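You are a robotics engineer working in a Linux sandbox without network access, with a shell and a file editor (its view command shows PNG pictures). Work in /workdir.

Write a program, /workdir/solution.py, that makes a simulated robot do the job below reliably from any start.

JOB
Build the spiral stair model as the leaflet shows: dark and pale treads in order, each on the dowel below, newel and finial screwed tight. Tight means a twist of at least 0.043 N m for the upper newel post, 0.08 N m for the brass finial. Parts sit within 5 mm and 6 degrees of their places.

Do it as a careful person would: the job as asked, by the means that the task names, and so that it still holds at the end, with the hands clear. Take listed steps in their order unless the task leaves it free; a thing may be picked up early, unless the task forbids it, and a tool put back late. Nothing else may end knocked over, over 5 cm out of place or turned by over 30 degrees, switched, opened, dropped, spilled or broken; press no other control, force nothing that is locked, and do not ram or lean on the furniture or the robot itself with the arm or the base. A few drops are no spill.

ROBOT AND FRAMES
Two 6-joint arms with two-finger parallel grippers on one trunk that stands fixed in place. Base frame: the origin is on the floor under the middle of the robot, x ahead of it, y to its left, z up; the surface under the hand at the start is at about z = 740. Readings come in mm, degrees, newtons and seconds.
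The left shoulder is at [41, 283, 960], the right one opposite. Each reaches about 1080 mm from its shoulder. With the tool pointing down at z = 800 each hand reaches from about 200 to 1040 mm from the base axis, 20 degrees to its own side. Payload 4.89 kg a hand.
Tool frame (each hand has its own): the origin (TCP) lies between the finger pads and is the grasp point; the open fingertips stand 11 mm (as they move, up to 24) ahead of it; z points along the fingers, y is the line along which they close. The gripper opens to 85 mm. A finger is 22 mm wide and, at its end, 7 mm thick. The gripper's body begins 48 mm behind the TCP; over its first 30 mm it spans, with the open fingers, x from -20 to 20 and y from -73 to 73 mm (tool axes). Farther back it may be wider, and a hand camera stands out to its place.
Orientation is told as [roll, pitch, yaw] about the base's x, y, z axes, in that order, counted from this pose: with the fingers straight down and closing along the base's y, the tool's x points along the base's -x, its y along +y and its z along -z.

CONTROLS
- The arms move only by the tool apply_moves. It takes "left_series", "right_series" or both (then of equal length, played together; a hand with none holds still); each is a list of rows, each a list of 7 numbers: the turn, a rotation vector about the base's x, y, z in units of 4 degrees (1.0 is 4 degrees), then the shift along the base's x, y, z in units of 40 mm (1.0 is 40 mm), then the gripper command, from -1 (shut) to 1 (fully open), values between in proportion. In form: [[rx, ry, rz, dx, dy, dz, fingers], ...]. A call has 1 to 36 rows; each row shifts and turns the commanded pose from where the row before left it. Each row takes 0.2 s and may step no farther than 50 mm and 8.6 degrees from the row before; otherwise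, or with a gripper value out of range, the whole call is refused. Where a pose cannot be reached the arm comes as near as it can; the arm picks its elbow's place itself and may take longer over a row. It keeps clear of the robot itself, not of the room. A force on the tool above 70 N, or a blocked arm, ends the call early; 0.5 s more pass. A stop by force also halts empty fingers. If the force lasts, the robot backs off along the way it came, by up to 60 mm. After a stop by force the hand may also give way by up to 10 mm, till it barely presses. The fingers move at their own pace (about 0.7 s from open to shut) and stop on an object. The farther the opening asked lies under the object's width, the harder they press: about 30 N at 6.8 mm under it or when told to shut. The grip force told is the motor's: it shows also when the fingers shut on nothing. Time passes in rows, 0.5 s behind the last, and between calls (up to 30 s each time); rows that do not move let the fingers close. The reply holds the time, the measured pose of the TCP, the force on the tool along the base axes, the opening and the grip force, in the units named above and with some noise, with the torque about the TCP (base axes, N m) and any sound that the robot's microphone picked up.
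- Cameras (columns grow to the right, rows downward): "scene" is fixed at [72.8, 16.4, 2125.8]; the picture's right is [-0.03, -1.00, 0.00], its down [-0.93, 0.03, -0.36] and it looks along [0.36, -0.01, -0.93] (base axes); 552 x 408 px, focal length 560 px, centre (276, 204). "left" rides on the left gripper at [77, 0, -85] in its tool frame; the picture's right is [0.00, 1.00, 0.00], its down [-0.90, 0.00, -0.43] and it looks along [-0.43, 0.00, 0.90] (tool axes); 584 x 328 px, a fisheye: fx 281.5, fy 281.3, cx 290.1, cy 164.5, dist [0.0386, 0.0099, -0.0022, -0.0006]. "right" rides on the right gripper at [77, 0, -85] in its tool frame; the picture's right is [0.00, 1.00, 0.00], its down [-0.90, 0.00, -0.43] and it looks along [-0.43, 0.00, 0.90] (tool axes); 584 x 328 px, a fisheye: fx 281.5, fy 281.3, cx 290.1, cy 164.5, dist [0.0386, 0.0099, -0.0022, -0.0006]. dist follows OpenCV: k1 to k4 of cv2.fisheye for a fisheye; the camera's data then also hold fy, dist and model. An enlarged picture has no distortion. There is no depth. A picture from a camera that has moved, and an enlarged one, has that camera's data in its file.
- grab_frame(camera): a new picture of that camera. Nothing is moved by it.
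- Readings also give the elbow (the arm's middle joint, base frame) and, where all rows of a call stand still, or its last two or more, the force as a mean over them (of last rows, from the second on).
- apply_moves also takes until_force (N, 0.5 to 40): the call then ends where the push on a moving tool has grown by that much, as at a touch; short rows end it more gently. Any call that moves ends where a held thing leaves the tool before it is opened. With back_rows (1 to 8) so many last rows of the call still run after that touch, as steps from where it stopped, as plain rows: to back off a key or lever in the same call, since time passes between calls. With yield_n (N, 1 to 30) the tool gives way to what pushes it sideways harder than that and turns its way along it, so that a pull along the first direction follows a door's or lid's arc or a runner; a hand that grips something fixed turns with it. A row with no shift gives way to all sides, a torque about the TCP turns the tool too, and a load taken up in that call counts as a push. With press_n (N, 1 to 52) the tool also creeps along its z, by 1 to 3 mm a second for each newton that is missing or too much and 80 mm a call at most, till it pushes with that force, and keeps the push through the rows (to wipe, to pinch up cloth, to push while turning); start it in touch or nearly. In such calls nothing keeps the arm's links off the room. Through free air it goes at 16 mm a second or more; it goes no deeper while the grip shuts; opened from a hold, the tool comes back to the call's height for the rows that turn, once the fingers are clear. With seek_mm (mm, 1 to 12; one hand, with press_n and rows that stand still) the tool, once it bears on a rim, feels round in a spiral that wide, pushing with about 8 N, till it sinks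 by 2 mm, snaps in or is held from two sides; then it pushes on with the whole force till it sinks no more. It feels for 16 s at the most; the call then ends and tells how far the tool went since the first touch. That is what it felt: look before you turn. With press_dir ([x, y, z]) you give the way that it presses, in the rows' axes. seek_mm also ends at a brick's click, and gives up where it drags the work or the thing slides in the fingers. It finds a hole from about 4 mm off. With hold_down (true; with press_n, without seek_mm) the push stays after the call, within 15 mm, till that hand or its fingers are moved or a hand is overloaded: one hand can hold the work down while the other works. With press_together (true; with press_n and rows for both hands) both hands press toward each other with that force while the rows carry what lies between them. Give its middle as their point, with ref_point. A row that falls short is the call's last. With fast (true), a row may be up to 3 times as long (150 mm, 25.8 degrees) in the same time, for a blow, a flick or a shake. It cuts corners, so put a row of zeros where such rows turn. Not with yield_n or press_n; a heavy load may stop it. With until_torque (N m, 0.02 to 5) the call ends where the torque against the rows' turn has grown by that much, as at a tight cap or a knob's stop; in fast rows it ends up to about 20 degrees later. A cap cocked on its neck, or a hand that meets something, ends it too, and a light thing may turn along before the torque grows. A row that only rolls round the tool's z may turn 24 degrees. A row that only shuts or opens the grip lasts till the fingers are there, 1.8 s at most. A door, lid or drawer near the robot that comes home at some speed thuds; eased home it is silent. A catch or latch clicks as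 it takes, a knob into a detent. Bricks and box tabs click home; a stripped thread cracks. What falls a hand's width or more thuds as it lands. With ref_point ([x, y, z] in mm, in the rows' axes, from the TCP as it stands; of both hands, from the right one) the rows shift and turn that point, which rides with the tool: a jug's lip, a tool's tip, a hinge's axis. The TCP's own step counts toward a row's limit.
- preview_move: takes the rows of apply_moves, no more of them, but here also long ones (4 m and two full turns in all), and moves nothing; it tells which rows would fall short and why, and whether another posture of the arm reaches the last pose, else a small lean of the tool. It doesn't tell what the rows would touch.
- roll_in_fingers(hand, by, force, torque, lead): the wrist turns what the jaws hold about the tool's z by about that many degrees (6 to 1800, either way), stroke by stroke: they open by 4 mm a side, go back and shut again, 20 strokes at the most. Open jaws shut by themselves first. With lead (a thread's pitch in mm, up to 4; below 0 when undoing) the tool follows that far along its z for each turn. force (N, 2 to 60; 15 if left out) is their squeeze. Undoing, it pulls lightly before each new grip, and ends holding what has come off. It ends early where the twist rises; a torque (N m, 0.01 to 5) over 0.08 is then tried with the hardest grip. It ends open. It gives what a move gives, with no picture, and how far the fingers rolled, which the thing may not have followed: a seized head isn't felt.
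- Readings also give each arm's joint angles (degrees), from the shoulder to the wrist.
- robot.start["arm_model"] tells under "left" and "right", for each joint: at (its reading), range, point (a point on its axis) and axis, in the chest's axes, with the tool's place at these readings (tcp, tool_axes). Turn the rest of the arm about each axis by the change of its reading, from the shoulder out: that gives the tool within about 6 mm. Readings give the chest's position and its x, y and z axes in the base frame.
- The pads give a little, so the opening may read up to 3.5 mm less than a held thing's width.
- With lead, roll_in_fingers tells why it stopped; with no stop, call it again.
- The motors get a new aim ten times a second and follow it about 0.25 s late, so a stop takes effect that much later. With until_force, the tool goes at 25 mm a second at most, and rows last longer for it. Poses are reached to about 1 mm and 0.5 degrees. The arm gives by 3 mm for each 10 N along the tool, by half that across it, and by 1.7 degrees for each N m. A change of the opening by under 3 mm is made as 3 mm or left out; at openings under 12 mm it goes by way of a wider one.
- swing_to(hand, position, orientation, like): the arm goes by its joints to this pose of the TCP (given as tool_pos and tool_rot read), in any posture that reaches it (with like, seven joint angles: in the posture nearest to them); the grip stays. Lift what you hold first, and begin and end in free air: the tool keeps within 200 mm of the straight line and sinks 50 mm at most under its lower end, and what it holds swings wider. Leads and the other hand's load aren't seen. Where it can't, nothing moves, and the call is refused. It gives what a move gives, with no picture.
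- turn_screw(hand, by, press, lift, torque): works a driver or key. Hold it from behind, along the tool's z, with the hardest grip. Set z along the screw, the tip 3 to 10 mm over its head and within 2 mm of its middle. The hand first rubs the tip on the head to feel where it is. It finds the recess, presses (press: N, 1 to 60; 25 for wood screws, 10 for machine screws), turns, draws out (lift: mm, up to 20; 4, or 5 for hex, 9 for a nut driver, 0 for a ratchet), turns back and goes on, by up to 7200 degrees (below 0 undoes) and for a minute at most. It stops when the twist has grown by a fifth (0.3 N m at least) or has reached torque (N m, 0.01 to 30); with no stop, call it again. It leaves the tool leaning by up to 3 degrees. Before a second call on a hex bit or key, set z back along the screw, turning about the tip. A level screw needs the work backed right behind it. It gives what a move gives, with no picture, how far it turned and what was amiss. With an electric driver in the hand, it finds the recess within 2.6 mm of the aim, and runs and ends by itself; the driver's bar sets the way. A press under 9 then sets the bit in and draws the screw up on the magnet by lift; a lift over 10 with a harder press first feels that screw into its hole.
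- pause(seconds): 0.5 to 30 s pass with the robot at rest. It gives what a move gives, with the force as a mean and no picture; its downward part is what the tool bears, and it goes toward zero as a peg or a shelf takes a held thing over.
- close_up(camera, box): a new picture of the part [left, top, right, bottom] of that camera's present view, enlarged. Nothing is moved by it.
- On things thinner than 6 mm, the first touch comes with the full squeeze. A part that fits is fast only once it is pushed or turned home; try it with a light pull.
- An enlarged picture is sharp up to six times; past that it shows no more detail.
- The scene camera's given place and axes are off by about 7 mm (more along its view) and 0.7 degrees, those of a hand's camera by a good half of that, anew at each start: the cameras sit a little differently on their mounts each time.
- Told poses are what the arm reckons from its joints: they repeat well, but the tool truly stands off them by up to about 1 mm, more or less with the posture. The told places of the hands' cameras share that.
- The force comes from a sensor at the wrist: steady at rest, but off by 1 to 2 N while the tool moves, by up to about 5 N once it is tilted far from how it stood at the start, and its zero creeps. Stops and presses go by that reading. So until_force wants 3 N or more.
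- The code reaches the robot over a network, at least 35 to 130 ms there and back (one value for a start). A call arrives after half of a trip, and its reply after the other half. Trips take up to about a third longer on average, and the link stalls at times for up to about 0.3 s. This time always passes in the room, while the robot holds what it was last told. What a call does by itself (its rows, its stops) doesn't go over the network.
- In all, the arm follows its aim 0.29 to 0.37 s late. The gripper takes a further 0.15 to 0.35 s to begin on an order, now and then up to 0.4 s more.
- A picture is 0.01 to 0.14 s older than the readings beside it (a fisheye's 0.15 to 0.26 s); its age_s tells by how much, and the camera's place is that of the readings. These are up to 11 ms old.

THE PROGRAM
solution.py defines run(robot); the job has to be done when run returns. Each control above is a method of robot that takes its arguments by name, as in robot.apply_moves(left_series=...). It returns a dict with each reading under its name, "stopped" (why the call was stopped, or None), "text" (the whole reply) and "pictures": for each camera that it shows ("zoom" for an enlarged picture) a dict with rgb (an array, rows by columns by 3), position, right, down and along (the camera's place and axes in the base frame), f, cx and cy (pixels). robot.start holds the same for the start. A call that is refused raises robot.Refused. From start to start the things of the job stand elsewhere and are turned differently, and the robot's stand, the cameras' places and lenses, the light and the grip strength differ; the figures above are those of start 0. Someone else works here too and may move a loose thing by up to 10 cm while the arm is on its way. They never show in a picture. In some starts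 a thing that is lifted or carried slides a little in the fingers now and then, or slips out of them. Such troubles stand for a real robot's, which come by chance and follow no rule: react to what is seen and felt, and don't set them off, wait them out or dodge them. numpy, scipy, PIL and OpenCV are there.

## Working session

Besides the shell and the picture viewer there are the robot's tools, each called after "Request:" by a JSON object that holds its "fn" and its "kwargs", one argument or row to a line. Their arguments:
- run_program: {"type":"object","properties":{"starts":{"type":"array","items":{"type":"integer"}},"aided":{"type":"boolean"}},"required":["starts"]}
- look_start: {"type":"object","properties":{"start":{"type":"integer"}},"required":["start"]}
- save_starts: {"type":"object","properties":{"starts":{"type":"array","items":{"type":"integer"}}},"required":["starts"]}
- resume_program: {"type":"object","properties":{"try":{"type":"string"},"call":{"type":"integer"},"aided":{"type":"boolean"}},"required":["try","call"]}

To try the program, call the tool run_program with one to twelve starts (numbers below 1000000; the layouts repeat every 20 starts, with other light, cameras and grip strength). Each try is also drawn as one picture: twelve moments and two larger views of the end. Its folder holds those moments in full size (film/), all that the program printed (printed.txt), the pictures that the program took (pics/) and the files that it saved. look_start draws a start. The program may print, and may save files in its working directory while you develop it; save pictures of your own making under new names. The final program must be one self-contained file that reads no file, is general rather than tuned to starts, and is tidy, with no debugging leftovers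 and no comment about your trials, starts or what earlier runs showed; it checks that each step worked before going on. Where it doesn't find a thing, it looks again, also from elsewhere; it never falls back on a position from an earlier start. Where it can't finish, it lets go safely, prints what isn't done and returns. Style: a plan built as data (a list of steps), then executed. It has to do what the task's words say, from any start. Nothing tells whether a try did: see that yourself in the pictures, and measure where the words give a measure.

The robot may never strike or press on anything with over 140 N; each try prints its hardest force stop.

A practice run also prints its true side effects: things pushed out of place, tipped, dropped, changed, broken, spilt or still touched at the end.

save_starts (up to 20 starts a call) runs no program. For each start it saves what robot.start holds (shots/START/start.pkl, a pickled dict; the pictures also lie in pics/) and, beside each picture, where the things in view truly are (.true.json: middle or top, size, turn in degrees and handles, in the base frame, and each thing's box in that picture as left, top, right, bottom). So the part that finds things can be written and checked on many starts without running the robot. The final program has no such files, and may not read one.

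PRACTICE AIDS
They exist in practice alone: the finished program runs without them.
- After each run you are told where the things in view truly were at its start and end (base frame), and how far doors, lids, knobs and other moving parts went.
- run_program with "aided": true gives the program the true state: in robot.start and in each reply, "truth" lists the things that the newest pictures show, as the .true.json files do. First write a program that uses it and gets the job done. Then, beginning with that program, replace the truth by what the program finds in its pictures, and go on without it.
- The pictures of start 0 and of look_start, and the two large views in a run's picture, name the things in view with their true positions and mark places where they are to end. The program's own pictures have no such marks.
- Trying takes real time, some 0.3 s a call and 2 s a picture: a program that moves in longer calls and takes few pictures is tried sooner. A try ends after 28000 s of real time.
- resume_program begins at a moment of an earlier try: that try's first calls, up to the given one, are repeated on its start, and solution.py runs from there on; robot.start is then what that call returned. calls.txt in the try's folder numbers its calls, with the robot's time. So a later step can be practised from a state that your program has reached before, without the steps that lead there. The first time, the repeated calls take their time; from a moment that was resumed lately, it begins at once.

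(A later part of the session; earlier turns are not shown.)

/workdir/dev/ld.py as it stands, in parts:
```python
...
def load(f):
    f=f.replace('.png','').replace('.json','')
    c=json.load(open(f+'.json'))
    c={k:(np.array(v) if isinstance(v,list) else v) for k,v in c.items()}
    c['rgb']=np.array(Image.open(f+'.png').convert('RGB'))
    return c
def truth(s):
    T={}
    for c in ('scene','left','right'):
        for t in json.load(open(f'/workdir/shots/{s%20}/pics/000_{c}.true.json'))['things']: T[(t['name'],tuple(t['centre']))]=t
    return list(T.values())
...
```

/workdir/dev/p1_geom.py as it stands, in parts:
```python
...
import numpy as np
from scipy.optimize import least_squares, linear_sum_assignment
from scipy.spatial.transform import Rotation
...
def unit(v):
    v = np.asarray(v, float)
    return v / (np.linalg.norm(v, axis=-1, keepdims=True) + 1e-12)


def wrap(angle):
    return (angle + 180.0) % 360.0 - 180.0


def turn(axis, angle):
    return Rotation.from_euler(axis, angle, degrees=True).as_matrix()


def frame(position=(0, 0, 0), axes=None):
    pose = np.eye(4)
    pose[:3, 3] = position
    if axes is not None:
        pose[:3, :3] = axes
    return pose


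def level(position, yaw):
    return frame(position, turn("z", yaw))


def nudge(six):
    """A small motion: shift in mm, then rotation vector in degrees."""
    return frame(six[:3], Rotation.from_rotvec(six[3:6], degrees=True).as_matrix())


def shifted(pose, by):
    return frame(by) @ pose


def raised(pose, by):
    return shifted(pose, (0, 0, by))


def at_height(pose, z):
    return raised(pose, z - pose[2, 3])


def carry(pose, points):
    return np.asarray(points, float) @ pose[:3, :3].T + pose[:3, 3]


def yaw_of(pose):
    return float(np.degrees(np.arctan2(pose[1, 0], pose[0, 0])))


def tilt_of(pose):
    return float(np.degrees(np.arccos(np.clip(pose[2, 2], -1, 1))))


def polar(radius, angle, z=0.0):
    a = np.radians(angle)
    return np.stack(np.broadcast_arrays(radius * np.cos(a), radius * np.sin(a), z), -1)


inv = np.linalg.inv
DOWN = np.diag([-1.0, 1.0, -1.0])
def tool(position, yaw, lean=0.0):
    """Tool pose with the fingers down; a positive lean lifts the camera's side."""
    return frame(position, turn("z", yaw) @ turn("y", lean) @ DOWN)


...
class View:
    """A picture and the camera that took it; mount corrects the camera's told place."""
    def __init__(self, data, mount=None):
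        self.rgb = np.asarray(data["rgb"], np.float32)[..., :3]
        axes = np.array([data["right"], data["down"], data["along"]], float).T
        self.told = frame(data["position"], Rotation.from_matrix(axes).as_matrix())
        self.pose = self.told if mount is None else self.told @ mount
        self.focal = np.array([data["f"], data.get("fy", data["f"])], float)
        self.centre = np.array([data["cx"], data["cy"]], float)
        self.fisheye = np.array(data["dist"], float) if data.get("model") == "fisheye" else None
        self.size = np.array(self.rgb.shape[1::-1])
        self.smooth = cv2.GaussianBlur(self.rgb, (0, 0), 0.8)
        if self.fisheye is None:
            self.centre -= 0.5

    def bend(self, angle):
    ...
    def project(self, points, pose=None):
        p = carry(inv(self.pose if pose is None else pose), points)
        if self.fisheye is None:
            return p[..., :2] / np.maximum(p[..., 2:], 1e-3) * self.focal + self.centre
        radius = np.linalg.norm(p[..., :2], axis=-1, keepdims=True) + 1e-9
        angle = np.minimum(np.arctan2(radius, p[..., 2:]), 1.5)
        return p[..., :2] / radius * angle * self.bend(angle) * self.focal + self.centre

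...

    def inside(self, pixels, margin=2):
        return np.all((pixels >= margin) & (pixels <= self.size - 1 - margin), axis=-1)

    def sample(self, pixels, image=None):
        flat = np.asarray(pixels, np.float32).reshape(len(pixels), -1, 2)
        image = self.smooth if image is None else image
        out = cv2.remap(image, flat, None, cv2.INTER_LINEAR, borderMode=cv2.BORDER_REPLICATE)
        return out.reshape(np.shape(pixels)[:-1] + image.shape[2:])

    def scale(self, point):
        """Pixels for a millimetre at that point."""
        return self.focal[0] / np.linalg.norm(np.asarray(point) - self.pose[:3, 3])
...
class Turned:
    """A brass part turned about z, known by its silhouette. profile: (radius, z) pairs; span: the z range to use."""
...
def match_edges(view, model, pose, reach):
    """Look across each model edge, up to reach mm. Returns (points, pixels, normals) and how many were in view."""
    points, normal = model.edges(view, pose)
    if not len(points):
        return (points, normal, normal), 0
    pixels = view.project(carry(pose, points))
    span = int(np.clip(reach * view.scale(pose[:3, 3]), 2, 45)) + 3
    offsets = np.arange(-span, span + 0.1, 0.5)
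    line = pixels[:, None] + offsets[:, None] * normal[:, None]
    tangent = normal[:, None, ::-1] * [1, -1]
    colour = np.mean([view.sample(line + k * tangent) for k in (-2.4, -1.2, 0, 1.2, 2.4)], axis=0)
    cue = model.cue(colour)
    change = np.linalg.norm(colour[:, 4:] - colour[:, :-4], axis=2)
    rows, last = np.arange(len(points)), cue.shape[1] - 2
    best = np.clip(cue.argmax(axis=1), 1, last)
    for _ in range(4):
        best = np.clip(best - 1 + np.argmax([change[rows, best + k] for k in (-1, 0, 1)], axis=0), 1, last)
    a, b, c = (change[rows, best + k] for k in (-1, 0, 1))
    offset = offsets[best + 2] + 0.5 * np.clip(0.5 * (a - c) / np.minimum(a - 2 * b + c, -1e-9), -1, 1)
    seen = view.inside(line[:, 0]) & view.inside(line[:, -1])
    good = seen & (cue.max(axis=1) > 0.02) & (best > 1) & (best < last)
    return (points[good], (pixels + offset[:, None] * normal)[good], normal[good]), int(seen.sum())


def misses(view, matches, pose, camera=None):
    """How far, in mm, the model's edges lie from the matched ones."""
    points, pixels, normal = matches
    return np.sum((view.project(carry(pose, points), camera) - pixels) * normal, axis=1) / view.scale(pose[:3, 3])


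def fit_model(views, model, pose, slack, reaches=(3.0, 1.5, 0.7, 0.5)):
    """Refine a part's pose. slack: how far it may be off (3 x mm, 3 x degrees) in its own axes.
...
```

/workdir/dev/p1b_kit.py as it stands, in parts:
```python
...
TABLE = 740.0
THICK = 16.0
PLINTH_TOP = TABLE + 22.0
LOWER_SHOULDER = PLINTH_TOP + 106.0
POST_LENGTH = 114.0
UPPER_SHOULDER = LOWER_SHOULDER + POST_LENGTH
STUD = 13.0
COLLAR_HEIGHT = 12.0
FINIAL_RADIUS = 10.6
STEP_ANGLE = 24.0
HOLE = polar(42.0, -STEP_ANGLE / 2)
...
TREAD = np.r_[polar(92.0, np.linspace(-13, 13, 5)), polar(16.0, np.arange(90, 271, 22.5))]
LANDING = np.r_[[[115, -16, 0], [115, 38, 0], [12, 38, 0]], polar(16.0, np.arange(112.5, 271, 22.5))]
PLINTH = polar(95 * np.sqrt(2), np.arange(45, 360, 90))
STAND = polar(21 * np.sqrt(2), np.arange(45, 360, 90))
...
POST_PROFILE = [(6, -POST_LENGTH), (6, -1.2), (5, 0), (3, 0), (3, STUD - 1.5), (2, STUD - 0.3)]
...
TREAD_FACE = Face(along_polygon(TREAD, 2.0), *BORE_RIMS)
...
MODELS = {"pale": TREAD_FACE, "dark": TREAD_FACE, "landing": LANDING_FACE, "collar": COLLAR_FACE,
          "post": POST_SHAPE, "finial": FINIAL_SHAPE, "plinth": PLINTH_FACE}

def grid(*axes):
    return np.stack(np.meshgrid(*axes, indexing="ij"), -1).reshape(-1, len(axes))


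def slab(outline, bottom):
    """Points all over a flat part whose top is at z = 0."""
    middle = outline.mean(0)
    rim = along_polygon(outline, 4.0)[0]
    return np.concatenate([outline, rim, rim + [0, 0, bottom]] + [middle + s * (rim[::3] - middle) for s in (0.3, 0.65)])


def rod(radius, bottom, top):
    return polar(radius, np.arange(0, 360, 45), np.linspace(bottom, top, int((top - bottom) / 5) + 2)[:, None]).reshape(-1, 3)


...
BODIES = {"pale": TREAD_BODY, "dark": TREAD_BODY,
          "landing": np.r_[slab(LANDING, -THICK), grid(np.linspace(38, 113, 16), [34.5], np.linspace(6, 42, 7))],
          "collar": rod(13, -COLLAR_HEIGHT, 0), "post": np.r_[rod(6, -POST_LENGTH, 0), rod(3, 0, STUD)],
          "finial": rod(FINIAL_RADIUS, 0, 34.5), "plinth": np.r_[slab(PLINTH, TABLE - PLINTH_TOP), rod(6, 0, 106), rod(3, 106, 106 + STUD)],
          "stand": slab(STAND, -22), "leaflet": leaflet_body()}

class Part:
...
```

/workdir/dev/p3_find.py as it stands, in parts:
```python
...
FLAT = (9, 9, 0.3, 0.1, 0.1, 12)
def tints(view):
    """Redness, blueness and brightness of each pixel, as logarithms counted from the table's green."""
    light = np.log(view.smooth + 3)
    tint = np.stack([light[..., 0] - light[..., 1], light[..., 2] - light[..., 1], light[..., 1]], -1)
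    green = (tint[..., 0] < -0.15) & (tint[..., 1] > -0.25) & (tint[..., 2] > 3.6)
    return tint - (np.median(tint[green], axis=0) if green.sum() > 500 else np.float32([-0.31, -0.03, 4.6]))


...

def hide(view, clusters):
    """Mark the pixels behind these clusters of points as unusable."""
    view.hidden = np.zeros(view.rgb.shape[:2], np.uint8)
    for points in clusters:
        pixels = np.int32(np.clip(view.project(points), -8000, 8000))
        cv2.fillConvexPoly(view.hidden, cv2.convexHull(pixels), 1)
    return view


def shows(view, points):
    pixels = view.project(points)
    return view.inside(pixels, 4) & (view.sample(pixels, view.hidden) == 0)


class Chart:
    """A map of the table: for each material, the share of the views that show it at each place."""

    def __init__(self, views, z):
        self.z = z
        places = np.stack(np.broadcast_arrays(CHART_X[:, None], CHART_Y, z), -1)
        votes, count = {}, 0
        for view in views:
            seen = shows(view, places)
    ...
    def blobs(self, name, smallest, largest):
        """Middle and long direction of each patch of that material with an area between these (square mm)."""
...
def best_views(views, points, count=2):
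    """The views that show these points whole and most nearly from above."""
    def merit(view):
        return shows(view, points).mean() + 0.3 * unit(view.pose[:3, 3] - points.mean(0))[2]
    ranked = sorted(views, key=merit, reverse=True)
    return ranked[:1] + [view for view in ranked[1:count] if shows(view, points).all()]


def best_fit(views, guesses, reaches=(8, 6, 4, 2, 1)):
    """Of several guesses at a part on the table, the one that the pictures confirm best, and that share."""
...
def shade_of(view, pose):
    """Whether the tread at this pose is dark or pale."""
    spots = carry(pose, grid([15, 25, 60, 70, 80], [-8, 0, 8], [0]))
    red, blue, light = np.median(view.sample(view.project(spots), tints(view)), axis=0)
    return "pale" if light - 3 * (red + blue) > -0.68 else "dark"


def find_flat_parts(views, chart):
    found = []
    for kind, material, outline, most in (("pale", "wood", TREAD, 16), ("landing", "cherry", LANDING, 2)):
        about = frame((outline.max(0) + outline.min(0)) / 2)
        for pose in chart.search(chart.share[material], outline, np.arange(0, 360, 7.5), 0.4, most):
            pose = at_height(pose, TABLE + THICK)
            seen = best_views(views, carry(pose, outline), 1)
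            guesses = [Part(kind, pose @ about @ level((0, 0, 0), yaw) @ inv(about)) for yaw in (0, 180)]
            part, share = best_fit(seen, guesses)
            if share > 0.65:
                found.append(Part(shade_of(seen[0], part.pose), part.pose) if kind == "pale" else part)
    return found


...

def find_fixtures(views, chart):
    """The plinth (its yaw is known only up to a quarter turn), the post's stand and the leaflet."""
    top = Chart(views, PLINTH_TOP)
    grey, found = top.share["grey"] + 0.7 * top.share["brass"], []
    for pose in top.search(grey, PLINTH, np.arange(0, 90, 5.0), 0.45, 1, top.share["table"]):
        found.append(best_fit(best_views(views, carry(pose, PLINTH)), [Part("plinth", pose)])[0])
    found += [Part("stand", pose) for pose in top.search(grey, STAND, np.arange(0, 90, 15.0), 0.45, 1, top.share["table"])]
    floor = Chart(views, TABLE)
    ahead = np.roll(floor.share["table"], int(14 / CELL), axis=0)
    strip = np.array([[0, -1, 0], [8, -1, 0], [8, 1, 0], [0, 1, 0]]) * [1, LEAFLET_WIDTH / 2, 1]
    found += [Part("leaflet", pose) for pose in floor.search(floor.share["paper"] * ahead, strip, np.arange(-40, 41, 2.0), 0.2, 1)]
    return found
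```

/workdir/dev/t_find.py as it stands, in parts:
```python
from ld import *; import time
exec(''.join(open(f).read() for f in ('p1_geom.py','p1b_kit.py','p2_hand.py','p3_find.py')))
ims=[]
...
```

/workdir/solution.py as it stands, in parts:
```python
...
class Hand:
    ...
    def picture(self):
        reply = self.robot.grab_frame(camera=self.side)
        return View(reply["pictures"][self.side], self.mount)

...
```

View /workdir/pics/b.png

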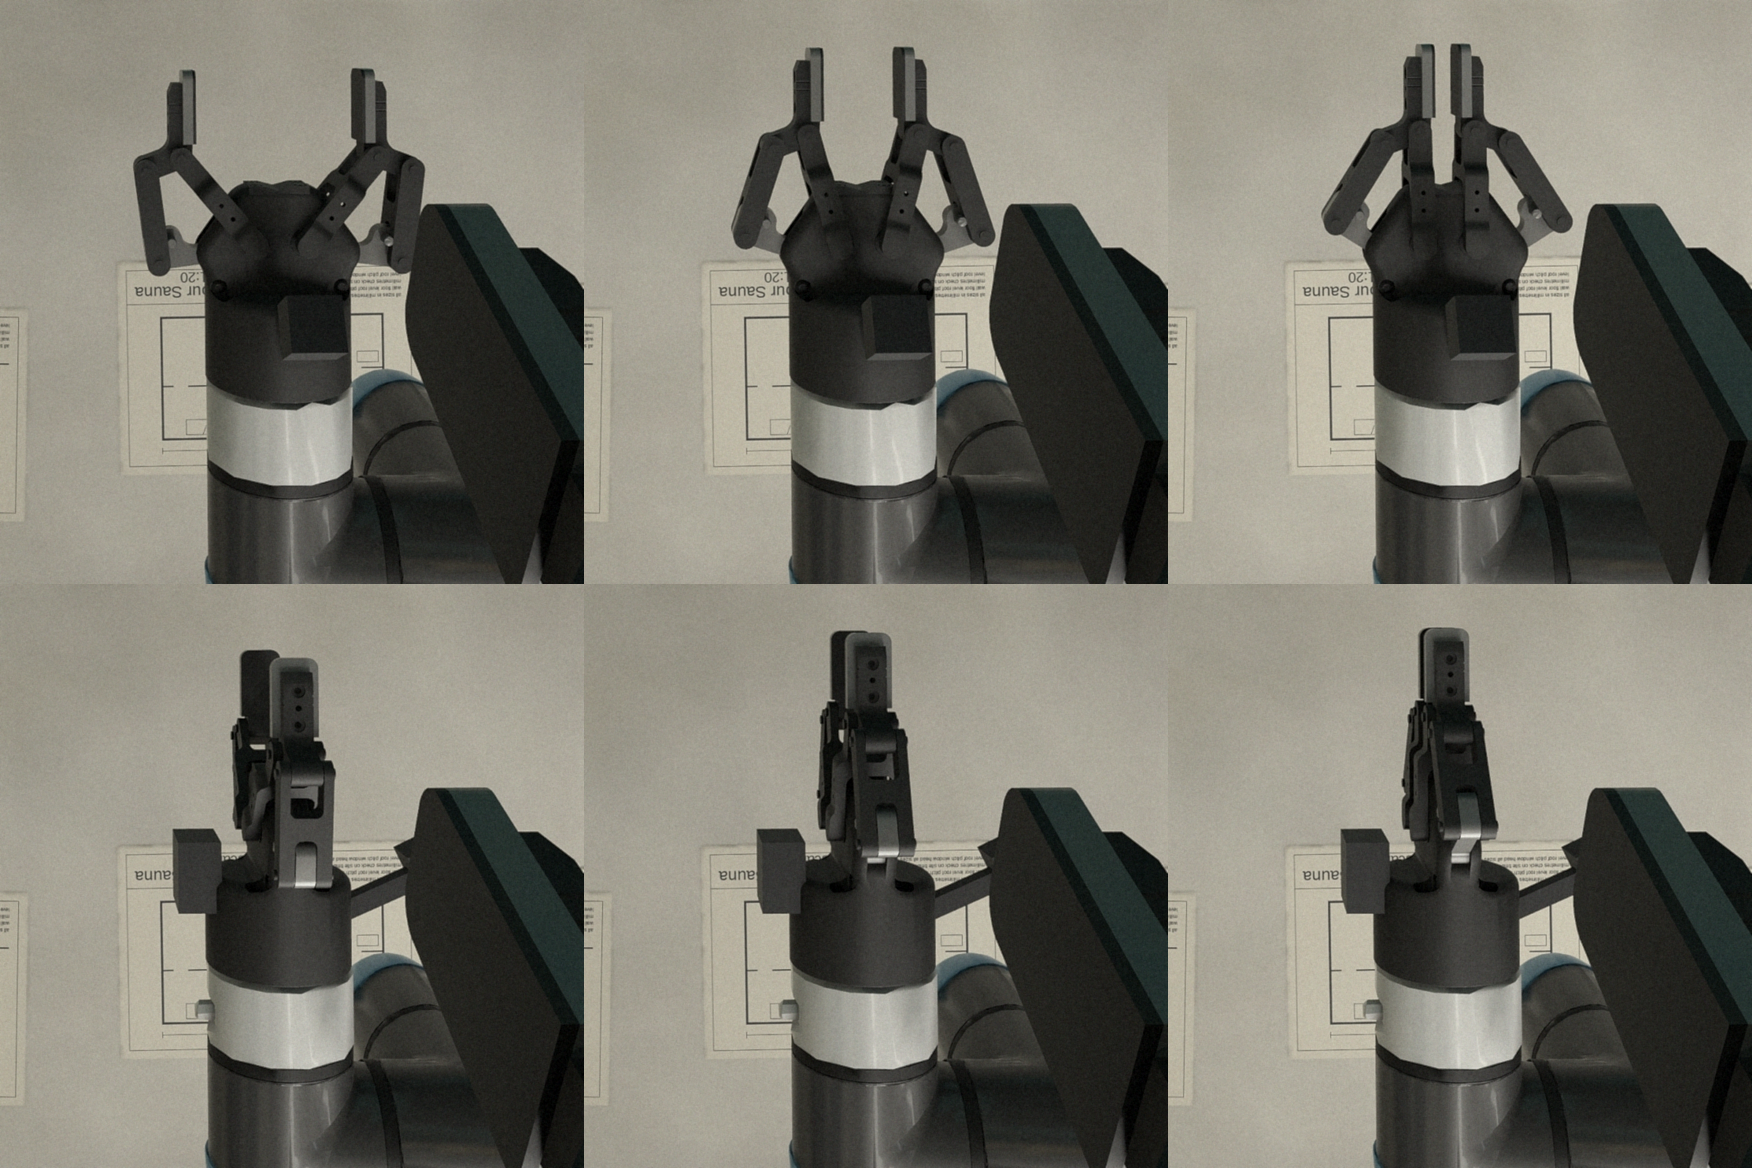

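```bash
cd /workdir/dev; python3 - <<'E'
from ld import *
print(sorted({t['centre'][2] for s in range(20) for t in truth(s)}))
for s in range(20):
    d=pickle.load(open(f'../shots/{s}/start.pkl','rb'))
    p=[t for t in truth(s) if 'plinth' in t['name']][0]
    print(s,d['chest position'],d['left_tool_pos'],d['right_tool_pos'],p['centre'][:2],p['yaw'])
print(d['arm_model']['right'])
E
cat > p2_hand.py <<'E'


# ---------------------------------------------------------------- arms

class Trouble(Exception):
    """A step did not go as it should."""


CAMERA_AT = np.array([77.0, 0.0, -85.0])
CAMERA_LOOKS = unit([-0.4305, 0.0, 0.9026])
REAL_JOINTS = [0, 1, 3, 4, 5, 6]
WRIST_LIMIT = 173.5


def fingertip(gap):
    """How far the fingertips stand ahead of the TCP."""
    return float(np.interp(gap, [0, 20, 40, 56, 70, 85], [24.3, 24.3, 22.7, 19.9, 16.2, 11.0]))


def gripper_boxes(gap):
    """Boxes round the gripper in the tool frame, as (low, high) corners; each has a twin at -y."""
    y, tip = gap / 2, fingertip(gap)
    return np.array([[(-11, y, tip - 40), (11, y + 7, tip)], [(-9, y + 7, tip - 42), (9, y + 14, tip - 6)],
                     [(-18, y, tip - 64), (18, y + 33, tip - 41)], [(-20, 0, -100), (20, 70, -48)],
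                     [(-38, 0, -150), (38, 38, -96)], [(-53, 0, -124), (-30, 16, -81)], [(38, 0, -120), (99, 14, -80)]], float)


def box_corners(box):
    return grid(*np.transpose(box))


def box_distance(points, boxes):
    outside = np.maximum(boxes[:, 0] - points[:, None], points[:, None] - boxes[:, 1])
    return float(np.linalg.norm(np.maximum(outside, 0), axis=2).min(initial=1e3))


class Arm:
    """The joint chain of one arm, in the posture with the elbow up and the wrist outward."""

    def __init__(self, model, chest):
        self.rest = np.array(model["at"], float)[REAL_JOINTS]
        self.limits = np.array(model["range"], float)[REAL_JOINTS]
        self.points = np.array(model["point"], float)[REAL_JOINTS] + chest
        self.axes = unit(np.array(model["axis"], float)[REAL_JOINTS])
        self.tool = frame(np.array(model["tcp"]) + chest, Rotation.from_matrix(np.array(model["tool_axes"]).T).as_matrix())
        self.solved = {}

    def forward(self, joints):
        """The tool's pose, and a point and the direction of each joint's axis."""
        turns = Rotation.from_rotvec(self.axes * (joints - self.rest)[:, None], degrees=True).as_matrix()
        pose, points, axes = np.eye(4), [], []
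        for point, axis, r in zip(self.points, self.axes, turns):
            points.append(carry(pose, point))
            axes.append(pose[:3, :3] @ axis)
            pose = pose @ frame(point - r @ point, r)
        return pose @ self.tool, np.array(points), np.array(axes)

    def solve(self, goal):
        """Joint angles for a tool pose, or None. The last joint's limit is left to the caller."""
        key = np.round(goal, 3).tobytes()
        if key not in self.solved:
            self.solved[key] = self.search(goal)
        return self.solved[key]

    def search(self, goal):
        joints = self.rest.copy()
        for _ in range(25):
            pose, points, axes = self.forward(joints)
            spin = Rotation.from_matrix(goal[:3, :3] @ pose[:3, :3].T)
            twist = spin.as_quat(canonical=True)
            twist = 2 * np.arctan2(twist[:3] @ axes[5], twist[3])
            swing = (spin * Rotation.from_rotvec(-twist * axes[5])).as_rotvec()
            joints[5] = wrap(joints[5] + np.degrees(twist))
            error = np.r_[goal[:3, 3] - pose[:3, 3], 200 * swing]
            if np.linalg.norm(error) < 0.5:
                within = (joints > self.limits[:, 0] + 3) & (joints < self.limits[:, 1] - 3)
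                return joints if within[:5].all() and joints[2] > 12 and 20 < joints[4] < 160 else None
            jacobian = np.r_[np.cross(axes, pose[:3, 3] - points).T, 200 * axes.T]
            step = np.degrees(np.linalg.solve(jacobian.T @ jacobian + 100 * np.eye(6), jacobian.T @ error))
            joints += step * min(1.0, 25 / (np.abs(step).max() + 1e-9))
            joints[2] = max(joints[2], 4.0)
        return None

    def reaches(self, goal, margin=0.0):
        joints = self.solve(goal)
        return joints is not None and abs(joints[5]) <= WRIST_LIMIT - margin

    def links(self, joints):
        """Capsules round the wrist and the forearm: (end, end, radius)."""
        pose, points, _ = self.forward(joints)
        elbow, forearm_end, wrist = points[2:5]
        head = carry(pose, (0, 0, -242))
        return [(carry(pose, (0, 0, -150)), carry(pose, (0, 0, -265)), 42), (head, wrist + 25 * unit(wrist - head), 43),
                (wrist, forearm_end + 25 * unit(forearm_end - wrist), 45), (forearm_end, elbow, 50)]


class Hand:
    """One arm with its gripper and camera. While it holds a part, held is that part and hold its pose in the tool frame."""

    def __init__(self, robot, side, readings):
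        self.robot, self.side, self.readings = robot, side, readings
        self.sign = 1.0 if side == "left" else -1.0
        self.arm = Arm(robot.start["arm_model"][side], np.array(robot.start["chest position"], float))
        self.lens = View(robot.start["pictures"][side])
        self.camera = inv(self.pose) @ self.lens.told
        self.mount = np.eye(4)
        self.opening = 85.0
        self.held = self.hold = None

    def read(self, name):
        return np.array(self.readings[f"{self.side}_{name}"], float)

    @property
    def pose(self):
        return frame(self.read("tool_pos"), turn("xyz", self.read("tool_rot")) @ DOWN)

    @property
    def gap(self):
        return float(self.read("finger_gap"))

    def clearance(self, pose, points, gap):
        """The least room that gripper and arm leave to the points and the table; negative where the pose is out of reach."""
        joints = self.arm.solve(pose)
        if joints is None:
            return -1.0
        boxes, local = gripper_boxes(gap), carry(inv(pose), points)
        local[:, 1] = np.abs(local[:, 1])
        room = [box_distance(local[np.abs(local).max(axis=1) < 190], boxes)]
        room.append(min(carry(pose, box_corners(box))[:, 2].min() for box in boxes[2:]) - TABLE)
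        for a, b, radius in self.arm.links(joints):
            along = np.clip((points - a) @ (b - a) / ((b - a) @ (b - a)), 0, 1)
            room.append(np.linalg.norm(points - a - along[:, None] * (b - a), axis=1).min() - radius - 8)
            room.append(min(a[2], b[2]) - radius - 8 - TABLE)
        return min(room)

    def play(self, poses, **options):
        """Send the tool through the poses, one a row. Returns why it stopped early, or None."""
        rows = []
        for before, pose in zip([self.pose] + poses, poses):
            spin = Rotation.from_matrix(pose[:3, :3] @ before[:3, :3].T).as_rotvec(degrees=True)
            shift = pose[:3, 3] - before[:3, 3]
            rows.append([float(x) for x in (*spin / 4, *shift / 40, self.opening / 42.5 - 1)])
        for first in range(0, len(rows), 36):
            self.readings.update(self.robot.apply_moves(**{f"{self.side}_series": rows[first:first + 36]}, **options))
            if self.readings["stopped"]:
                log("stopped", self.side, self.readings["stopped"][:90], self.pose[:3, 3], self.read("contact_force"))
                return self.readings["stopped"]
        return None

    def line(self, start, goal, step=40.0):
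        """Poses along a straight line; the tool turns the way round that the last joint allows."""
        shift = goal[:3, 3] - start[:3, 3]
        a, b = self.arm.solve(start), self.arm.solve(goal)
        far = a is not None and b is not None and (np.linalg.norm(shift[:2]) > 30 or abs(b[5] - a[5]) > 10)
        roll = self.sign * (a[5] - b[5]) if far else 0.0
        rest = Rotation.from_matrix(goal[:3, :3] @ turn("z", -roll) @ start[:3, :3].T).as_rotvec(degrees=True)
        turning = np.linalg.norm(rest + roll * start[:3, 2]) + 0.3 * np.linalg.norm(rest)
        count = int(np.ceil(max(np.linalg.norm(shift) / step, turning / 7.0, 1)))
        poses = []
        for s in np.arange(1, count + 1) / count:
            axes = Rotation.from_rotvec(s * rest, degrees=True).as_matrix() @ start[:3, :3] @ turn("z", s * roll)
            pose = frame(start[:3, 3] + s * shift, axes)
            joints = self.arm.solve(pose) if far and s < 1 else None
            if joints is not None:
                wanted = a[5] + s * (b[5] - a[5])
                wrist = wanted + wrap(joints[5] - wanted)
                pose = pose @ level((0, 0, 0), self.sign * (wrist - np.clip(wrist, -WRIST_LIMIT, WRIST_LIMIT)))
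            poses.append(pose)
        return poses

    def path(self, goals, step=40.0):
        poses = [self.pose]
        for goal in goals:
            poses += self.line(poses[-1], goal, step)
        return poses[1:]

    def move(self, *goals, step=40.0, rest=2, **options):
        poses = [self.pose]
        for pose in self.path(goals, step):
            if difference(poses[-1], pose)[1] > 8.4:
                poses += self.line(poses[-1], pose)[:-1]
            poses.append(pose)
        return self.play(poses[1:] + [poses[-1]] * rest, **options)

    def settle(self, goal, within=0.3):
        """Correct what the joints fall short, for as long as that helps."""
        for _ in range(4):
            distance, angle = difference(self.pose, goal)
            if distance < within and angle < 0.6 * within:
                break
            self.move(goal, step=10, rest=1)

    def jaws(self, opening):
        self.opening = float(np.clip(opening, 0, 85))
        self.play([self.pose] * 3)

    def enlarge(self, box):
        reply = self.robot.close_up(camera=self.side, box=[int(round(x)) for x in box])
        view = View(reply["pictures"]["zoom"], self.mount)
        for box in gripper_boxes(self.gap)[:4]:
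            for mirror in ([1, 1, 1], [1, -1, 1]):
                corners = box_corners(np.maximum(box, [-99, -99, -62])) * mirror
                view.hide(carry(self.pose, corners))
        return view

    def zoom(self, points, margin=1.15):
        """An enlarged picture that holds these points."""
        pixels = self.lens.project(points, self.pose @ self.camera @ self.mount)
        middle = (pixels.max(0) + pixels.min(0)) / 2
        half = np.clip(margin * np.ptp(pixels, axis=0).max() / 2, 35, self.lens.size[1] / 2)
        middle = np.clip(middle, half, self.lens.size - half)
        return self.enlarge(np.r_[middle - half, middle + half])


def looking_at(point, distance, yaw, lean=0.0):
    """The tool pose that has the point in the middle of the hand's picture."""
    pose = tool((0, 0, 0), yaw, lean)
    return shifted(pose, np.asarray(point) - carry(pose, CAMERA_AT + distance * CAMERA_LOOKS))
E
python3 - <<'E'
import re
s=open('p1_geom.py').read()
s=s.replace('''def polar(radius''','''def difference(a, b):
    """Distance and angle between two poses."""
    return np.linalg.norm(a[:3, 3] - b[:3, 3]), np.degrees(Rotation.from_matrix(a[:3, :3].T @ b[:3, :3]).magnitude())


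def grid(*axes):
    return np.stack(np.meshgrid(*axes, indexing="ij"), -1).reshape(-1, len(axes))


def polar(radius''')
s=s.replace('''        if self.fisheye is None:
            self.centre -= 0.5
''','''        self.hidden = np.zeros(self.rgb.shape[:2], np.uint8)
        if self.fisheye is None:
            self.centre -= 0.5
''')
s=s.replace('''    def inside(self, pixels, margin=2):
        return np.all((pixels >= margin) & (pixels <= self.size - 1 - margin), axis=-1)
''','''    def inside(self, pixels, margin=2):
        return np.all((pixels >= margin) & (pixels <= self.size - 1 - margin), axis=-1)

    def hide(self, points):
        """Mark the pixels that this cluster of points covers as unusable."""
        cv2.fillConvexPoly(self.hidden, cv2.convexHull(np.int32(np.clip(self.project(points), -8000, 8000))), 1)

    def shows(self, points):
        pixels = self.project(points)
        return self.inside(pixels, 4) & (self.sample(pixels, self.hidden) == 0)
''')
s=s.replace("seen = view.inside(line[:, 0]) & view.inside(line[:, -1])","seen = view.inside(line[:, 0]) & view.inside(line[:, -1]) & view.shows(carry(pose, points))")
s=s.replace("from scipy.optimize import least_squares, linear_sum_assignment","from scipy.optimize import least_squares")
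open('p1_geom.py','w').write(s)
s=open('p1b_kit.py').read()
s=s.replace('''def grid(*axes):
    return np.stack(np.meshgrid(*axes, indexing="ij"), -1).reshape(-1, len(axes))


''','')
open('p1b_kit.py','w').write(s)
s=open('p3_find.py').read()
a=s.index('def hide(');b=s.index('class Chart')
s=s[:a]+s[b:]
s=s.replace('shows(view, ','view.shows(')
open('p3_find.py','w').write(s)
E
```

```text
[746.0, 751.0, 769.0, 807.0, 810.0]
0 [-0.1, 0.0, 960.1] [636.9, 204.1, 1073.5] [576.9, -336.8, 1005.5] [652.0, 4.0] -88.0
1 [0.0, -0.2, 960.1] [643.0, 179.7, 987.3] [597.7, -440.2, 987.1] [609.0, -2.0] -97.0
2 [-0.1, -0.1, 960.0] [528.7, 185.5, 1044.2] [597.5, -309.5, 1003.5] [559.0, 102.0] -85.0
3 [0.1, -0.0, 960.0] [546.0, 126.4, 1027.2] [593.0, -300.9, 1007.4] [607.0, -3.0] -92.0
4 [-0.2, -0.0, 960.0] [548.1, 119.0, 1070.6] [550.2, -347.2, 1021.7] [632.0, -61.0] -87.0
5 [0.0, -0.1, 960.0] [541.2, 148.6, 1093.6] [708.5, -366.6, 1027.0] [657.0, -44.0] -89.0
6 [0.1, -0.1, 960.2] [510.8, 230.4, 1084.8] [568.1, -286.9, 1026.9] [651.0, 101.0] -93.0
7 [0.1, -0.1, 960.0] [554.9, 78.2, 1004.2] [659.3, -415.0, 1039.2] [750.0, -108.0] 6.0
8 [-0.1, -0.0, 960.1] [548.1, 117.7, 1080.4] [708.0, -330.0, 1026.6] [552.0, 9.0] 177.0
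9 [-0.1, -0.1, 960.1] [626.5, 265.0, 1029.8] [567.5, -313.1, 1009.5] [600.0, 9.0] -87.0
10 [0.0, -0.1, 960.0] [595.6, 127.8, 1050.3] [643.0, -383.6, 987.2] [582.0, -54.0] -95.0
11 [0.0, 0.1, 960.0] [670.0, 317.0, 1089.1] [521.7, -203.5, 1059.5] [614.0, 59.0] -87.0
12 [0.0, -0.0, 960.1] [551.2, 100.4, 1028.3] [657.7, -408.1, 992.8] [622.0, -115.0] -90.0
13 [-0.0, 0.0, 959.8] [542.4, 141.9, 1091.3] [549.6, -313.3, 994.5] [573.0, -3.0] 95.0
14 [0.0, -0.3, 960.1] [626.8, 186.1, 995.8] [586.0, -237.9, 1004.1] [681.0, 42.0] -95.0
15 [-0.1, -0.1, 960.0] [595.4, 132.2, 1016.7] [613.9, -378.1, 1086.0] [563.0, -62.0] -178.0
16 [-0.0, 0.1, 960.1] [551.7, 98.6, 1002.6] [636.1, -297.8, 1034.0] [726.0, -85.0] 168.0
17 [0.1, -0.1, 959.9] [532.6, 174.5, 1066.6] [562.8, -209.7, 1010.6] [636.0, 40.0] -78.0
18 [-0.1, 0.1, 960.0] [546.4, 126.7, 1037.4] [559.1, -321.3, 1018.2] [705.0, -93.0] -87.0
19 [-0.1, 0.0, 960.0] [660.7, 131.2, 1000.9] [665.4, -458.8, 1029.8] [673.0, -39.0] -171.0
{'at': [-16.47, 15.2, 0.0, 89.35, 104.66, 89.96, -16.43], 'range': [[-170.0, 170.0], [-95.0, 112.0], [0.0, 0.0], [2.0, 164.0], [-66.0, 273.0], [-170.0, 170.0], [-175.0, 175.0]], 'point': [[60.0, -420.0, 0.0], [99.1, -287.7, 0.0], [99.1, -287.7, 0.0], [168.8, -444.9, 410.1], [532.7, -552.4, 311.7], [568.7, -430.6, 311.7], [664.8, -459.0, 211.8]], 'axis': [[0.0, 0.0, 1.0], [0.2834, 0.959, 0.0], [0.0, 0.0, 0.0], [0.2834, 0.959, 0.0], [-0.2834, -0.959, 0.0], [-0.959, 0.2834, -0.002], [0.0021, 0.0, -1.0]], 'slides': [False, False, False, False, False, False, False], 'tcp': [665.1, -459.0, 69.8], 'tool_axes': [[-1.0, 0.0007, -0.0021], [0.0007, 1.0, 0.0], [0.0021, 0.0, -1.0]]}
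```

```bash
cd /workdir/dev; python3 - <<'E'
s=open('p3_find.py').read()
a=s.index('def find_flat_parts');b=s.index('def find_fixtures')
s=s[:a]+'''def end_for_end(part):
    about = frame((BODIES[part.kind].max(0) + BODIES[part.kind].min(0)) / 2)
    return Part(part.kind, part.pose @ about @ level((0, 0, 0), 180) @ inv(about))


def find_flat_parts(views, chart):
    found = []
    for kind, material, outline, most in (("pale", "wood", TREAD, 16), ("landing", "cherry", LANDING, 2)):
        for pose in chart.search(chart.share[material], outline, np.arange(0, 360, 7.5), 0.4, most):
            guess = Part(kind, at_height(pose, TABLE + THICK))
            seen = best_views(views, carry(guess.pose, outline), 1)
            part, share = best_fit(seen, [guess, end_for_end(guess)])
            log("flat", kind, part.pose[:2, 3], share) if share < 0.75 else None
            if share > 0.5:
                found.append(Part(shade_of(seen[0], part.pose), part.pose) if kind == "pale" else part)
    return found


def find_brass(chart, keep_off):
    """Small brass things; a close look has to tell which is which."""
    return [Part("brass", level([*xy, TABLE], yaw)) for xy, yaw in chart.blobs("brass", 250, 1500)
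            if all(np.linalg.norm(xy - centre) > radius for centre, radius in keep_off)]


'''+s[b:]
open('p3_find.py','w').write(s)
s=open('p1b_kit.py').read()
s=s.replace('''          "stand": slab(STAND, -22),''','''          "brass": rod(17, 0, 22), "stand": slab(STAND, -22),''')
s+='''

class Grip:
    """A way to hold a part: the tool's pose in the part's frame, with the lowest edge of the fingertips at `at`."""

    def __init__(self, at, width, yaw, lean=0.0, within=np.eye(4)):
        pose = tool((0, 0, 0), yaw, lean)
        lift = [0, 0, 11 * abs(np.sin(np.radians(lean)))]
        self.pose = within @ shifted(pose, np.add(at, lift) - carry(pose, (0, 0, fingertip(width))))
        self.width, self.opening, self.name = width, width + 11, (at[0], yaw, lean)
'''
open('p1b_kit.py','w').write(s)
s=open('p2_hand.py').read()
s=s.replace('''        poses = [self.pose]
        for goal in goals:
            poses += self.line(poses[-1], goal, step)
        return poses[1:]
''','''        poses = [self.pose]
        for goal in goals:
            if max(difference(poses[-1], goal)) > 0.01:
                poses += self.line(poses[-1], goal, step) + [goal]
        return poses[1:]
''').replace("step=40.0, rest=2,","step=40.0, rest=1,").replace("step=10, rest=1)","step=10, rest=0)").replace("return self.play(poses[1:] + [poses[-1]] * rest, **options)","return self.play(poses[1:] + [poses[-1]] * rest, **options)")
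open('p2_hand.py','w').write(s)
E
cat > p4_cell.py <<'E'


# ---------------------------------------------------------------- the table, and moving about over it

LOOKOUT = 1110.0
SURVEY = [(450, 400, 15), (740, 400, 8), (700, 120, 5), (450, 120, 15)]
SURVEY_AGAIN = [(380, 560, 15), (700, 560, 15), (800, 300, -8), (760, 40, -8), (380, 40, 15)]
CALIBRATION = [(0, 0, 190, 0), (0, 0, 310, 110), (0, 0, 310, -110), (90, 0, 190, 0), (-90, 0, 190, 0), (0, 25, 190, 0)]
HOVER = 45.0


def grips_for(part):
    """The ways to hold this part, the best first."""
    if part.kind in ("pale", "dark"):
        ways = [(64, 180, 0), (64, 180, 8), (74, 180, 16), (64, 180, -12), (64, 0, 0), (74, 180, 28), (64, 0, 15), (64, 0, -15)]
        return [Grip((r, 0, 2.5 - THICK), 40.5, yaw, lean) for r, yaw, lean in ways]
    if part.kind == "landing":
        ways = [(60, 180, 0), (60, 0, 0), (60, 180, 15), (60, 0, 15), (60, 180, -15), (60, 0, -15)]
        return [Grip((r, 11, -10), 54.0, yaw, lean) for r, yaw, lean in ways]
    depth, width, leans = {"collar": (2.5 - COLLAR_HEIGHT, 26.0, (0, -15, 15)), "post": (-42, 12.0, (0,)),
                           "finial": (5, 2 * FINIAL_RADIUS, (0,))}[part.kind]
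    yaws = (0, 45, -45, 90, -90, 135, -135, 180)
    return [Grip((0, 0, depth), width, yaw - yaw_of(part.pose), lean) for lean in leans for yaw in yaws]


class Cell:
    """The two hands and what is known of the things round them."""

    def __init__(self, robot):
        readings = dict(robot.start)
        self.hands = [Hand(robot, side, readings) for side in ("left", "right")]
        self.fixtures, self.loose, self.built = {}, [], []

    def obstacles(self, but=None):
        parts = list(self.fixtures.values()) + self.loose
        parts += [Part(part.kind, self.fixtures["plinth"].pose @ part.pose) for part in self.built]
        return np.concatenate([[[0, 0, -1e3]]] + [part.body() for part in parts if part is not but])

    def room(self, hand, pose, points):
        """The least room round the hand and what it holds."""
        room = hand.clearance(pose, points, max(hand.opening, hand.gap))
        if hand.held:
            body = BODIES[hand.held.kind]
            room = min(room, box_distance(carry(inv(pose @ hand.hold), points), np.array([[body.min(0), body.max(0)]])))
        return room

    def route(self, hand, goal):
        """The lowest clear way to the goal: up, across and down."""
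        start, points = hand.pose, self.obstacles(hand.held)
        spare = [self.room(hand, pose, points) for pose in (start, goal)]
        for pull in (0, 60, 150):
            for rise in (0, 30, 60, 100, 140, 190, 240, 300):
                ends = [at_height(pose, max(start[2, 3], goal[2, 3]) + rise) for pose in (start, goal)]
                ends = [shifted(pose, pull * unit((hand.arm.points[0] - pose[:3, 3]) * [1, 1, 0])) for pose in ends]
                legs = [(*ends, 18.0), (start, ends[0], min(spare[0] - 1, 10)), (ends[1], goal, min(spare[1] - 1, 10))]
                if all(self.room(hand, pose, points) > max(least, -0.5) for a, b, least in legs for pose in hand.line(a, b, 25)):
                    return ends + [goal]
        raise Trouble(f"the {hand.side} hand has no clear way")

    def travel(self, hand, goal):
        for other in self.hands:
            if other is not hand:
                self.park(other)
        if hand.move(*self.route(hand, goal)):
            raise Trouble(f"the {hand.side} hand was stopped on its way")

    def park(self, hand):
        goal = tool((360, 540 * hand.sign, LOOKOUT), 0)
        if difference(hand.pose, goal)[0] > 20:
            hand.move(*self.route(hand, goal))

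    # ---- looking

    def survey(self, spots=SURVEY):
        views = []
        for hand in self.hands:
            hand.jaws(85)
            for x, y, lean in spots:
                self.travel(hand, tool((x, y * hand.sign, LOOKOUT), 0, lean))
                views.append((hand, hand.enlarge((126, 0, 454, 328))))
        return views

    def take_stock(self, survey):
        for hand, view in survey:
            view.pose = view.told @ hand.mount
        views = [view for _, view in survey]
        chart = Chart(views, TABLE + 9)
        self.fixtures.update({part.kind: part for part in find_fixtures(views, chart)})
        keep_off = [(self.fixtures[kind].pose[:2, 3], radius) for kind, radius in (("plinth", 105), ("stand", 30)) if kind in self.fixtures]
        self.loose = find_flat_parts(views, chart) + find_brass(chart, keep_off)
        self.loose.append(Part("post", at_height(self.fixtures["stand"].pose, TABLE + 4 + POST_LENGTH)))
        log("stock", " ".join(part.kind[:2] for part in self.loose))

    def calibrate(self, hand):
        """Find how the camera sits on the hand, from several views of one tread."""
        treads = [part for part in self.loose if part.kind in ("pale", "dark")]
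        points = self.obstacles()
        for part in sorted(treads, key=lambda part: np.linalg.norm(part.middle()[:2] - [520, 280 * hand.sign]))[:3]:
            start, fits, six = part.pose, [], np.zeros(12)
            for yaw, lean, distance, aside in CALIBRATION:
                pose = shifted(looking_at(part.middle(), distance, yaw, lean), (0, aside, 0))
                while self.room(hand, pose, points) < 20 and pose[2, 3] < LOOKOUT:
                    pose = shifted(pose, -20 * pose[:3, :3] @ CAMERA_LOOKS)
                self.travel(hand, pose)
                view = hand.zoom(part.body(), 1.4)
                seen, share = fit_near([view], part, 8, (9, 9, 5, 0.5, 0.5, 9))
                log("cal", hand.side, seen.pose[:3, 3], share) if share < 0.8 else None
                if share > 0.6:
                    fits.append((view, match_edges(view, TREAD_FACE, seen.pose, 0.5)[0]))
                    six, spread = fit_mount(fits, start, six)
                    hand.mount, part.pose = nudge(six[:6]), start @ nudge(six[6:])
            log("mount", hand.side, six, len(fits), spread)
            if len(fits) >= len(CALIBRATION) - 1 and spread < 0.3:
                return
            hand.mount = np.eye(4)
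        raise Trouble(f"the {hand.side} camera could not be calibrated")

    def inspect(self, hand, part):
        """Measure a part on the table closely, from where the hand stands."""
        view = hand.zoom(part.body(), 1.3)
        seen, share = fit_near([view], part, 5, FLAT)
        log("inspect", part.kind, seen.pose[:3, 3] - part.pose[:3, 3], wrap(yaw_of(seen.pose) - yaw_of(part.pose)), share)
        if share < 0.65 or (part.kind in ("pale", "dark") and shade_of(view, seen.pose) != part.kind):
            raise Trouble(f"the {part.kind} part is not where it was")
        part.pose = seen.pose

    # ---- taking and putting

    def can_hold(self, hand, pose, grip, points, rises=(0, HOVER)):
        """Whether the hand can hold a part that has this pose, and come and go from above."""
        poses = [raised(pose @ grip.pose, rise) for rise in rises]
        return all(hand.arm.reaches(pose, 4.0) and hand.clearance(pose, points, grip.opening) > 2.5 for pose in poses)

    def pick(self, hand, part, grip):
        hand.jaws(grip.opening)
        self.travel(hand, raised(part.pose @ grip.pose, HOVER))
        self.inspect(hand, part)
        goal = part.pose @ grip.pose
        hand.move(raised(goal, 26), step=10)
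        hand.settle(raised(goal, 26), 0.5)
        if hand.move(goal, step=3, until_force=6):
            hand.move(raised(hand.pose, HOVER), step=10)
            raise Trouble(f"the fingers met something at the {part.kind} part")
        hand.settle(goal, 0.6)
        hand.jaws(0)
        log("grip", hand.side, grip.name, hand.gap, hand.read("contact_force"))
        hand.held, hand.hold = part, inv(hand.pose) @ part.pose
        self.loose.remove(part)
        hand.move(raised(hand.pose, HOVER), step=10)
        if abs(hand.gap - grip.width) > 4.5:
            raise Trouble(f"the {part.kind} part is not in the fingers")

    def let_go(self, hand, grip, rise=HOVER):
        hand.jaws(grip.opening)
        hand.held = hand.hold = None
        hand.move(raised(hand.pose, rise), step=15)
E
cat >> p3_find.py <<'E'


def fit_near(views, part, reach, slack):
    """Fit a part near its supposed pose; if that fails, from guesses round it."""
    reaches = (reach, 0.7 * reach, 0.4 * reach, 1.2, 0.7, 0.5)
    best = (part, 0.0)
    for shift in [np.zeros(3)] + list(polar(1.4 * reach, np.arange(0, 360, 60))):
        pose, share = fit_model(views, MODELS[part.kind], shifted(part.pose, shift), slack, reaches)
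        best = max(best, (Part(part.kind, pose), share), key=lambda fit: fit[1])
        if share > 0.75:
            break
    return best


def fit_mount(fits, pose, start):
    """The camera's correction and the part's, six numbers each, that agree with all views; and the typical miss."""
    slack = np.array([5, 5, 5, 0.6, 0.6, 0.6, 20, 20, 0.7, 0.2, 0.2, 10])

    def errors(x):
        return np.concatenate([misses(view, matches, pose @ nudge(x[6:]), view.told @ nudge(x[:6])) for view, matches in fits])

    rough = least_squares(lambda x: np.r_[errors(x), x / slack], start).x
    best = least_squares(lambda x: np.r_[errors(x) / np.sqrt(1 + errors(x) ** 2 / 0.3), x / slack], rough).x
    return best, float(np.percentile(np.abs(errors(best)), 75))
E
cat > p5_job.py <<'E'


# ---------------------------------------------------------------- the job

PLAN = ([("stack", kind) for kind in ("dark", "pale", "pale", "pale", "dark", "pale")] + [("screw", "post")]
        + [("stack", kind) for kind in ("pale", "pale", "dark", "pale", "pale", "pale", "landing", "collar")] + [("screw", "finial")])
DEPTH = {"pale": THICK, "dark": THICK, "landing": THICK, "collar": COLLAR_HEIGHT, "post": POST_LENGTH, "finial": 0.0}


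class Job(Cell):
    """The plinth's frame has its x along the first tread; built parts are kept in that frame."""

    def shoulder(self):
        return UPPER_SHOULDER if any(part.kind == "post" for part in self.built) else LOWER_SHOULDER

    def treads(self):
        return [part for part in self.built if DEPTH[part.kind] == THICK]

    def seats(self, kind):
        """Where the next part, of this kind, is to end; a round one may end at any yaw."""
        plinth, count = self.fixtures["plinth"].pose, len(self.treads())
        if DEPTH[kind] == THICK:
            return [plinth @ level((0, 0, (count + 1) * THICK), count * STEP_ANGLE)]
        z = UPPER_SHOULDER
        return [level((*plinth[:2, 3], z), yaw) for yaw in range(0, 360, 45)]

    def prepare(self):
        for hand in self.hands:
            hand.move(at_height(hand.pose, LOOKOUT))
        survey = self.survey()
        self.take_stock(survey)
        for hand in self.hands:
            self.calibrate(hand)
        self.take_stock(survey)
        self.measure_plinth()

    def measure_plinth(self):
        """Look straight down on the plinth, and turn its frame to the dowel."""
        plinth = self.fixtures["plinth"]
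        hand = self.hands[1]
        self.travel(hand, looking_at(plinth.pose[:3, 3], 340, 0, 22))
        view = hand.zoom(carry(plinth.pose, PLINTH), 1.2)
        seen, share = fit_near([view], plinth, 6, FLAT)
        turns = [seen.pose @ level((0, 0, 0), yaw) for yaw in (0, 90, 180, 270)]
        spots = HOLE + grid([-1, 0, 1], [-1, 0, 1], [5])
        redness = [np.median(view.sample(view.project(carry(pose, spots)), tints(view))[:, 0]) for pose in turns]
        plinth.pose = turns[int(np.argmax(redness))]
        log("plinth", plinth.pose[:3, 3], yaw_of(plinth.pose), share, np.array(redness))

    def choose(self, kind):
        """A part of this kind, a hand and a grip that take it from where it lies to its seat."""
        plinth = self.fixtures["plinth"].pose[:3, 3]
        ways = []
        for part in [part for part in self.loose if part.kind == kind]:
            for hand in self.hands:
                across = max(0.0, -hand.sign * part.middle()[1]) + 0.1 * np.linalg.norm(part.middle() - plinth)
                ways += [(150 * rank + across, part, hand, grip) for rank, grip in enumerate(grips_for(part))]
        for _, part, hand, grip in sorted(ways, key=lambda way: way[0]):
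            points = self.obstacles(part)
            if self.can_hold(hand, part.pose, grip, points):
                for seat in self.seats(kind):
                    lift = self.shoulder() + STUD + DEPTH[kind] + 12 - seat[2, 3]
                    if self.can_hold(hand, seat, grip, points, (0, lift / 2, lift)):
                        return part, hand, grip, seat
        raise Trouble(f"no way to bring a {kind} part")

    def sight(self, hand, seat):
        """With the part held beside the newel's tip, measure both in one picture."""
        plinth, part = self.fixtures["plinth"], hand.held
        tip = np.r_[plinth.pose[:2, 3], self.shoulder() + STUD]
        over = at_height(seat, tip[2] + DEPTH[part.kind] + 22) @ inv(hand.hold)
        points = self.obstacles(part)
        for aside in (-42, 42, -70):
            spot = carry(over, CAMERA_AT) + level((0, 0, 0), yaw_of(over))[:3, :3] @ [-22, aside, 0]
            pose = shifted(over, (tip - spot) * [1, 1, 0])
            if hand.arm.reaches(pose) and self.room(hand, pose, points) > 10:
                break
        self.travel(hand, pose)
        bare = self.shoulder() - PLINTH_TOP - len(self.treads()) * THICK
        newel = at_height(level(tip, 0), self.shoulder())
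        held = hand.pose @ hand.hold
        view = hand.zoom(np.r_[carry(held, BODIES[part.kind]), carry(newel, rod(12, -min(bare, 30), STUD))])
        view.hide(carry(held, BODIES[part.kind])) if False else None
        seen, share = fit_near([view], Part(part.kind, held), 4, (4, 2, 3, 2, 6, 4))
        shape = Turned(POST_PROFILE, (-min(bare, 45) + 2, STUD))
        found, sure = fit_model([view], shape, newel, (6, 6, 0.05, 0.02, 0.02, 0.01), (5, 3, 1.5, 0.7, 0.5))
        change = inv(held) @ seen.pose
        log("sight", change[:3, 3], Rotation.from_matrix(change[:3, :3]).as_rotvec(degrees=True), share, "newel", found[:2, 3] - tip[:2], sure)
        hand.hold = inv(hand.pose) @ seen.pose
        plinth.pose = shifted(plinth.pose, (found[:3, 3] - tip) * [1, 1, 0])
        return shifted(seat, (plinth.pose[:3, 3] - seat[:3, 3]) * [1, 1, 0])

    def stack(self, kind):
        part, hand, grip, seat = self.choose(kind)
        self.pick(hand, part, grip)
        seat = self.sight(hand, seat)
        shoulder = self.shoulder()

        def with_bottom_at(z):
            return at_height(seat, z + DEPTH[kind]) @ inv(hand.hold)

        def tell(name):
            at = inv(seat) @ hand.pose @ hand.hold
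            log("  ", name, at[:3, 3], yaw_of(at), hand.read("contact_force") - zero, 1000 * (hand.read("ft_torque") - zt))

        hand.move(at_height(with_bottom_at(0), hand.pose[2, 3]), with_bottom_at(shoulder + STUD + 4), step=25)
        hand.settle(with_bottom_at(shoulder + STUD + 4), 0.5)
        hand.move(with_bottom_at(shoulder + 3), step=3, until_force=4)
        hand.settle(with_bottom_at(shoulder + 3))
        zero, zt = hand.read("contact_force"), hand.read("ft_torque")
        tell("over")
        bottom = seat[2, 3] - DEPTH[kind]
        hand.move(with_bottom_at(max(shoulder - 8, bottom + 9)), step=1.2, until_force=3)
        tell("on")
        hand.move(with_bottom_at(bottom + 9), step=4, until_force=5)
        tell("down")
        hand.move(with_bottom_at(bottom - 0.5), step=1.2, until_force=3)
        tell("seat")
        self.let_go(hand, grip)
        view = hand.zoom(carry(seat, BODIES[kind]), 1.2)
        seen, share = fit_near([view], Part(kind, seat), 4, (2, 2, 5, 2, 2, 5))
        at = inv(seat) @ seen.pose
        log("placed", at[:3, 3], yaw_of(at), tilt_of(at), share)
        self.built.append(Part(kind, inv(self.fixtures["plinth"].pose) @ seat))
        hand.move(at_height(hand.pose, max(hand.pose[2, 3], shoulder + STUD + 45)))


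def run(robot):
    job = Job(robot)
    job.prepare()
    for action, kind in PLAN[:3]:
        getattr(job, action)(kind)
    log(job.hands[0].readings["text"], list(job.hands[0].readings))
E
cat > dbg.py <<'E'


def log(*a):
    def f(x):
        if isinstance(x, np.ndarray): return "[" + " ".join("%.1f" % v if abs(v) > 3 else "%.2f" % v for v in x.ravel()) + "]"
        if isinstance(x, (float, np.floating)): return "%.2f" % x
        return str(x)
    print(*map(f, a))
E
cat > build.sh <<'E'
cd /workdir/dev; cat p1_geom.py dbg.py p1b_kit.py p2_hand.py p3_find.py p4_cell.py p5_job.py "$@" > ../solution.py; python3 -c "import ast;ast.parse(open('/workdir/solution.py').read())"
E
sh build.sh; wc ../solution.py
```

```text
 1050  5914 49662 ../solution.py
```

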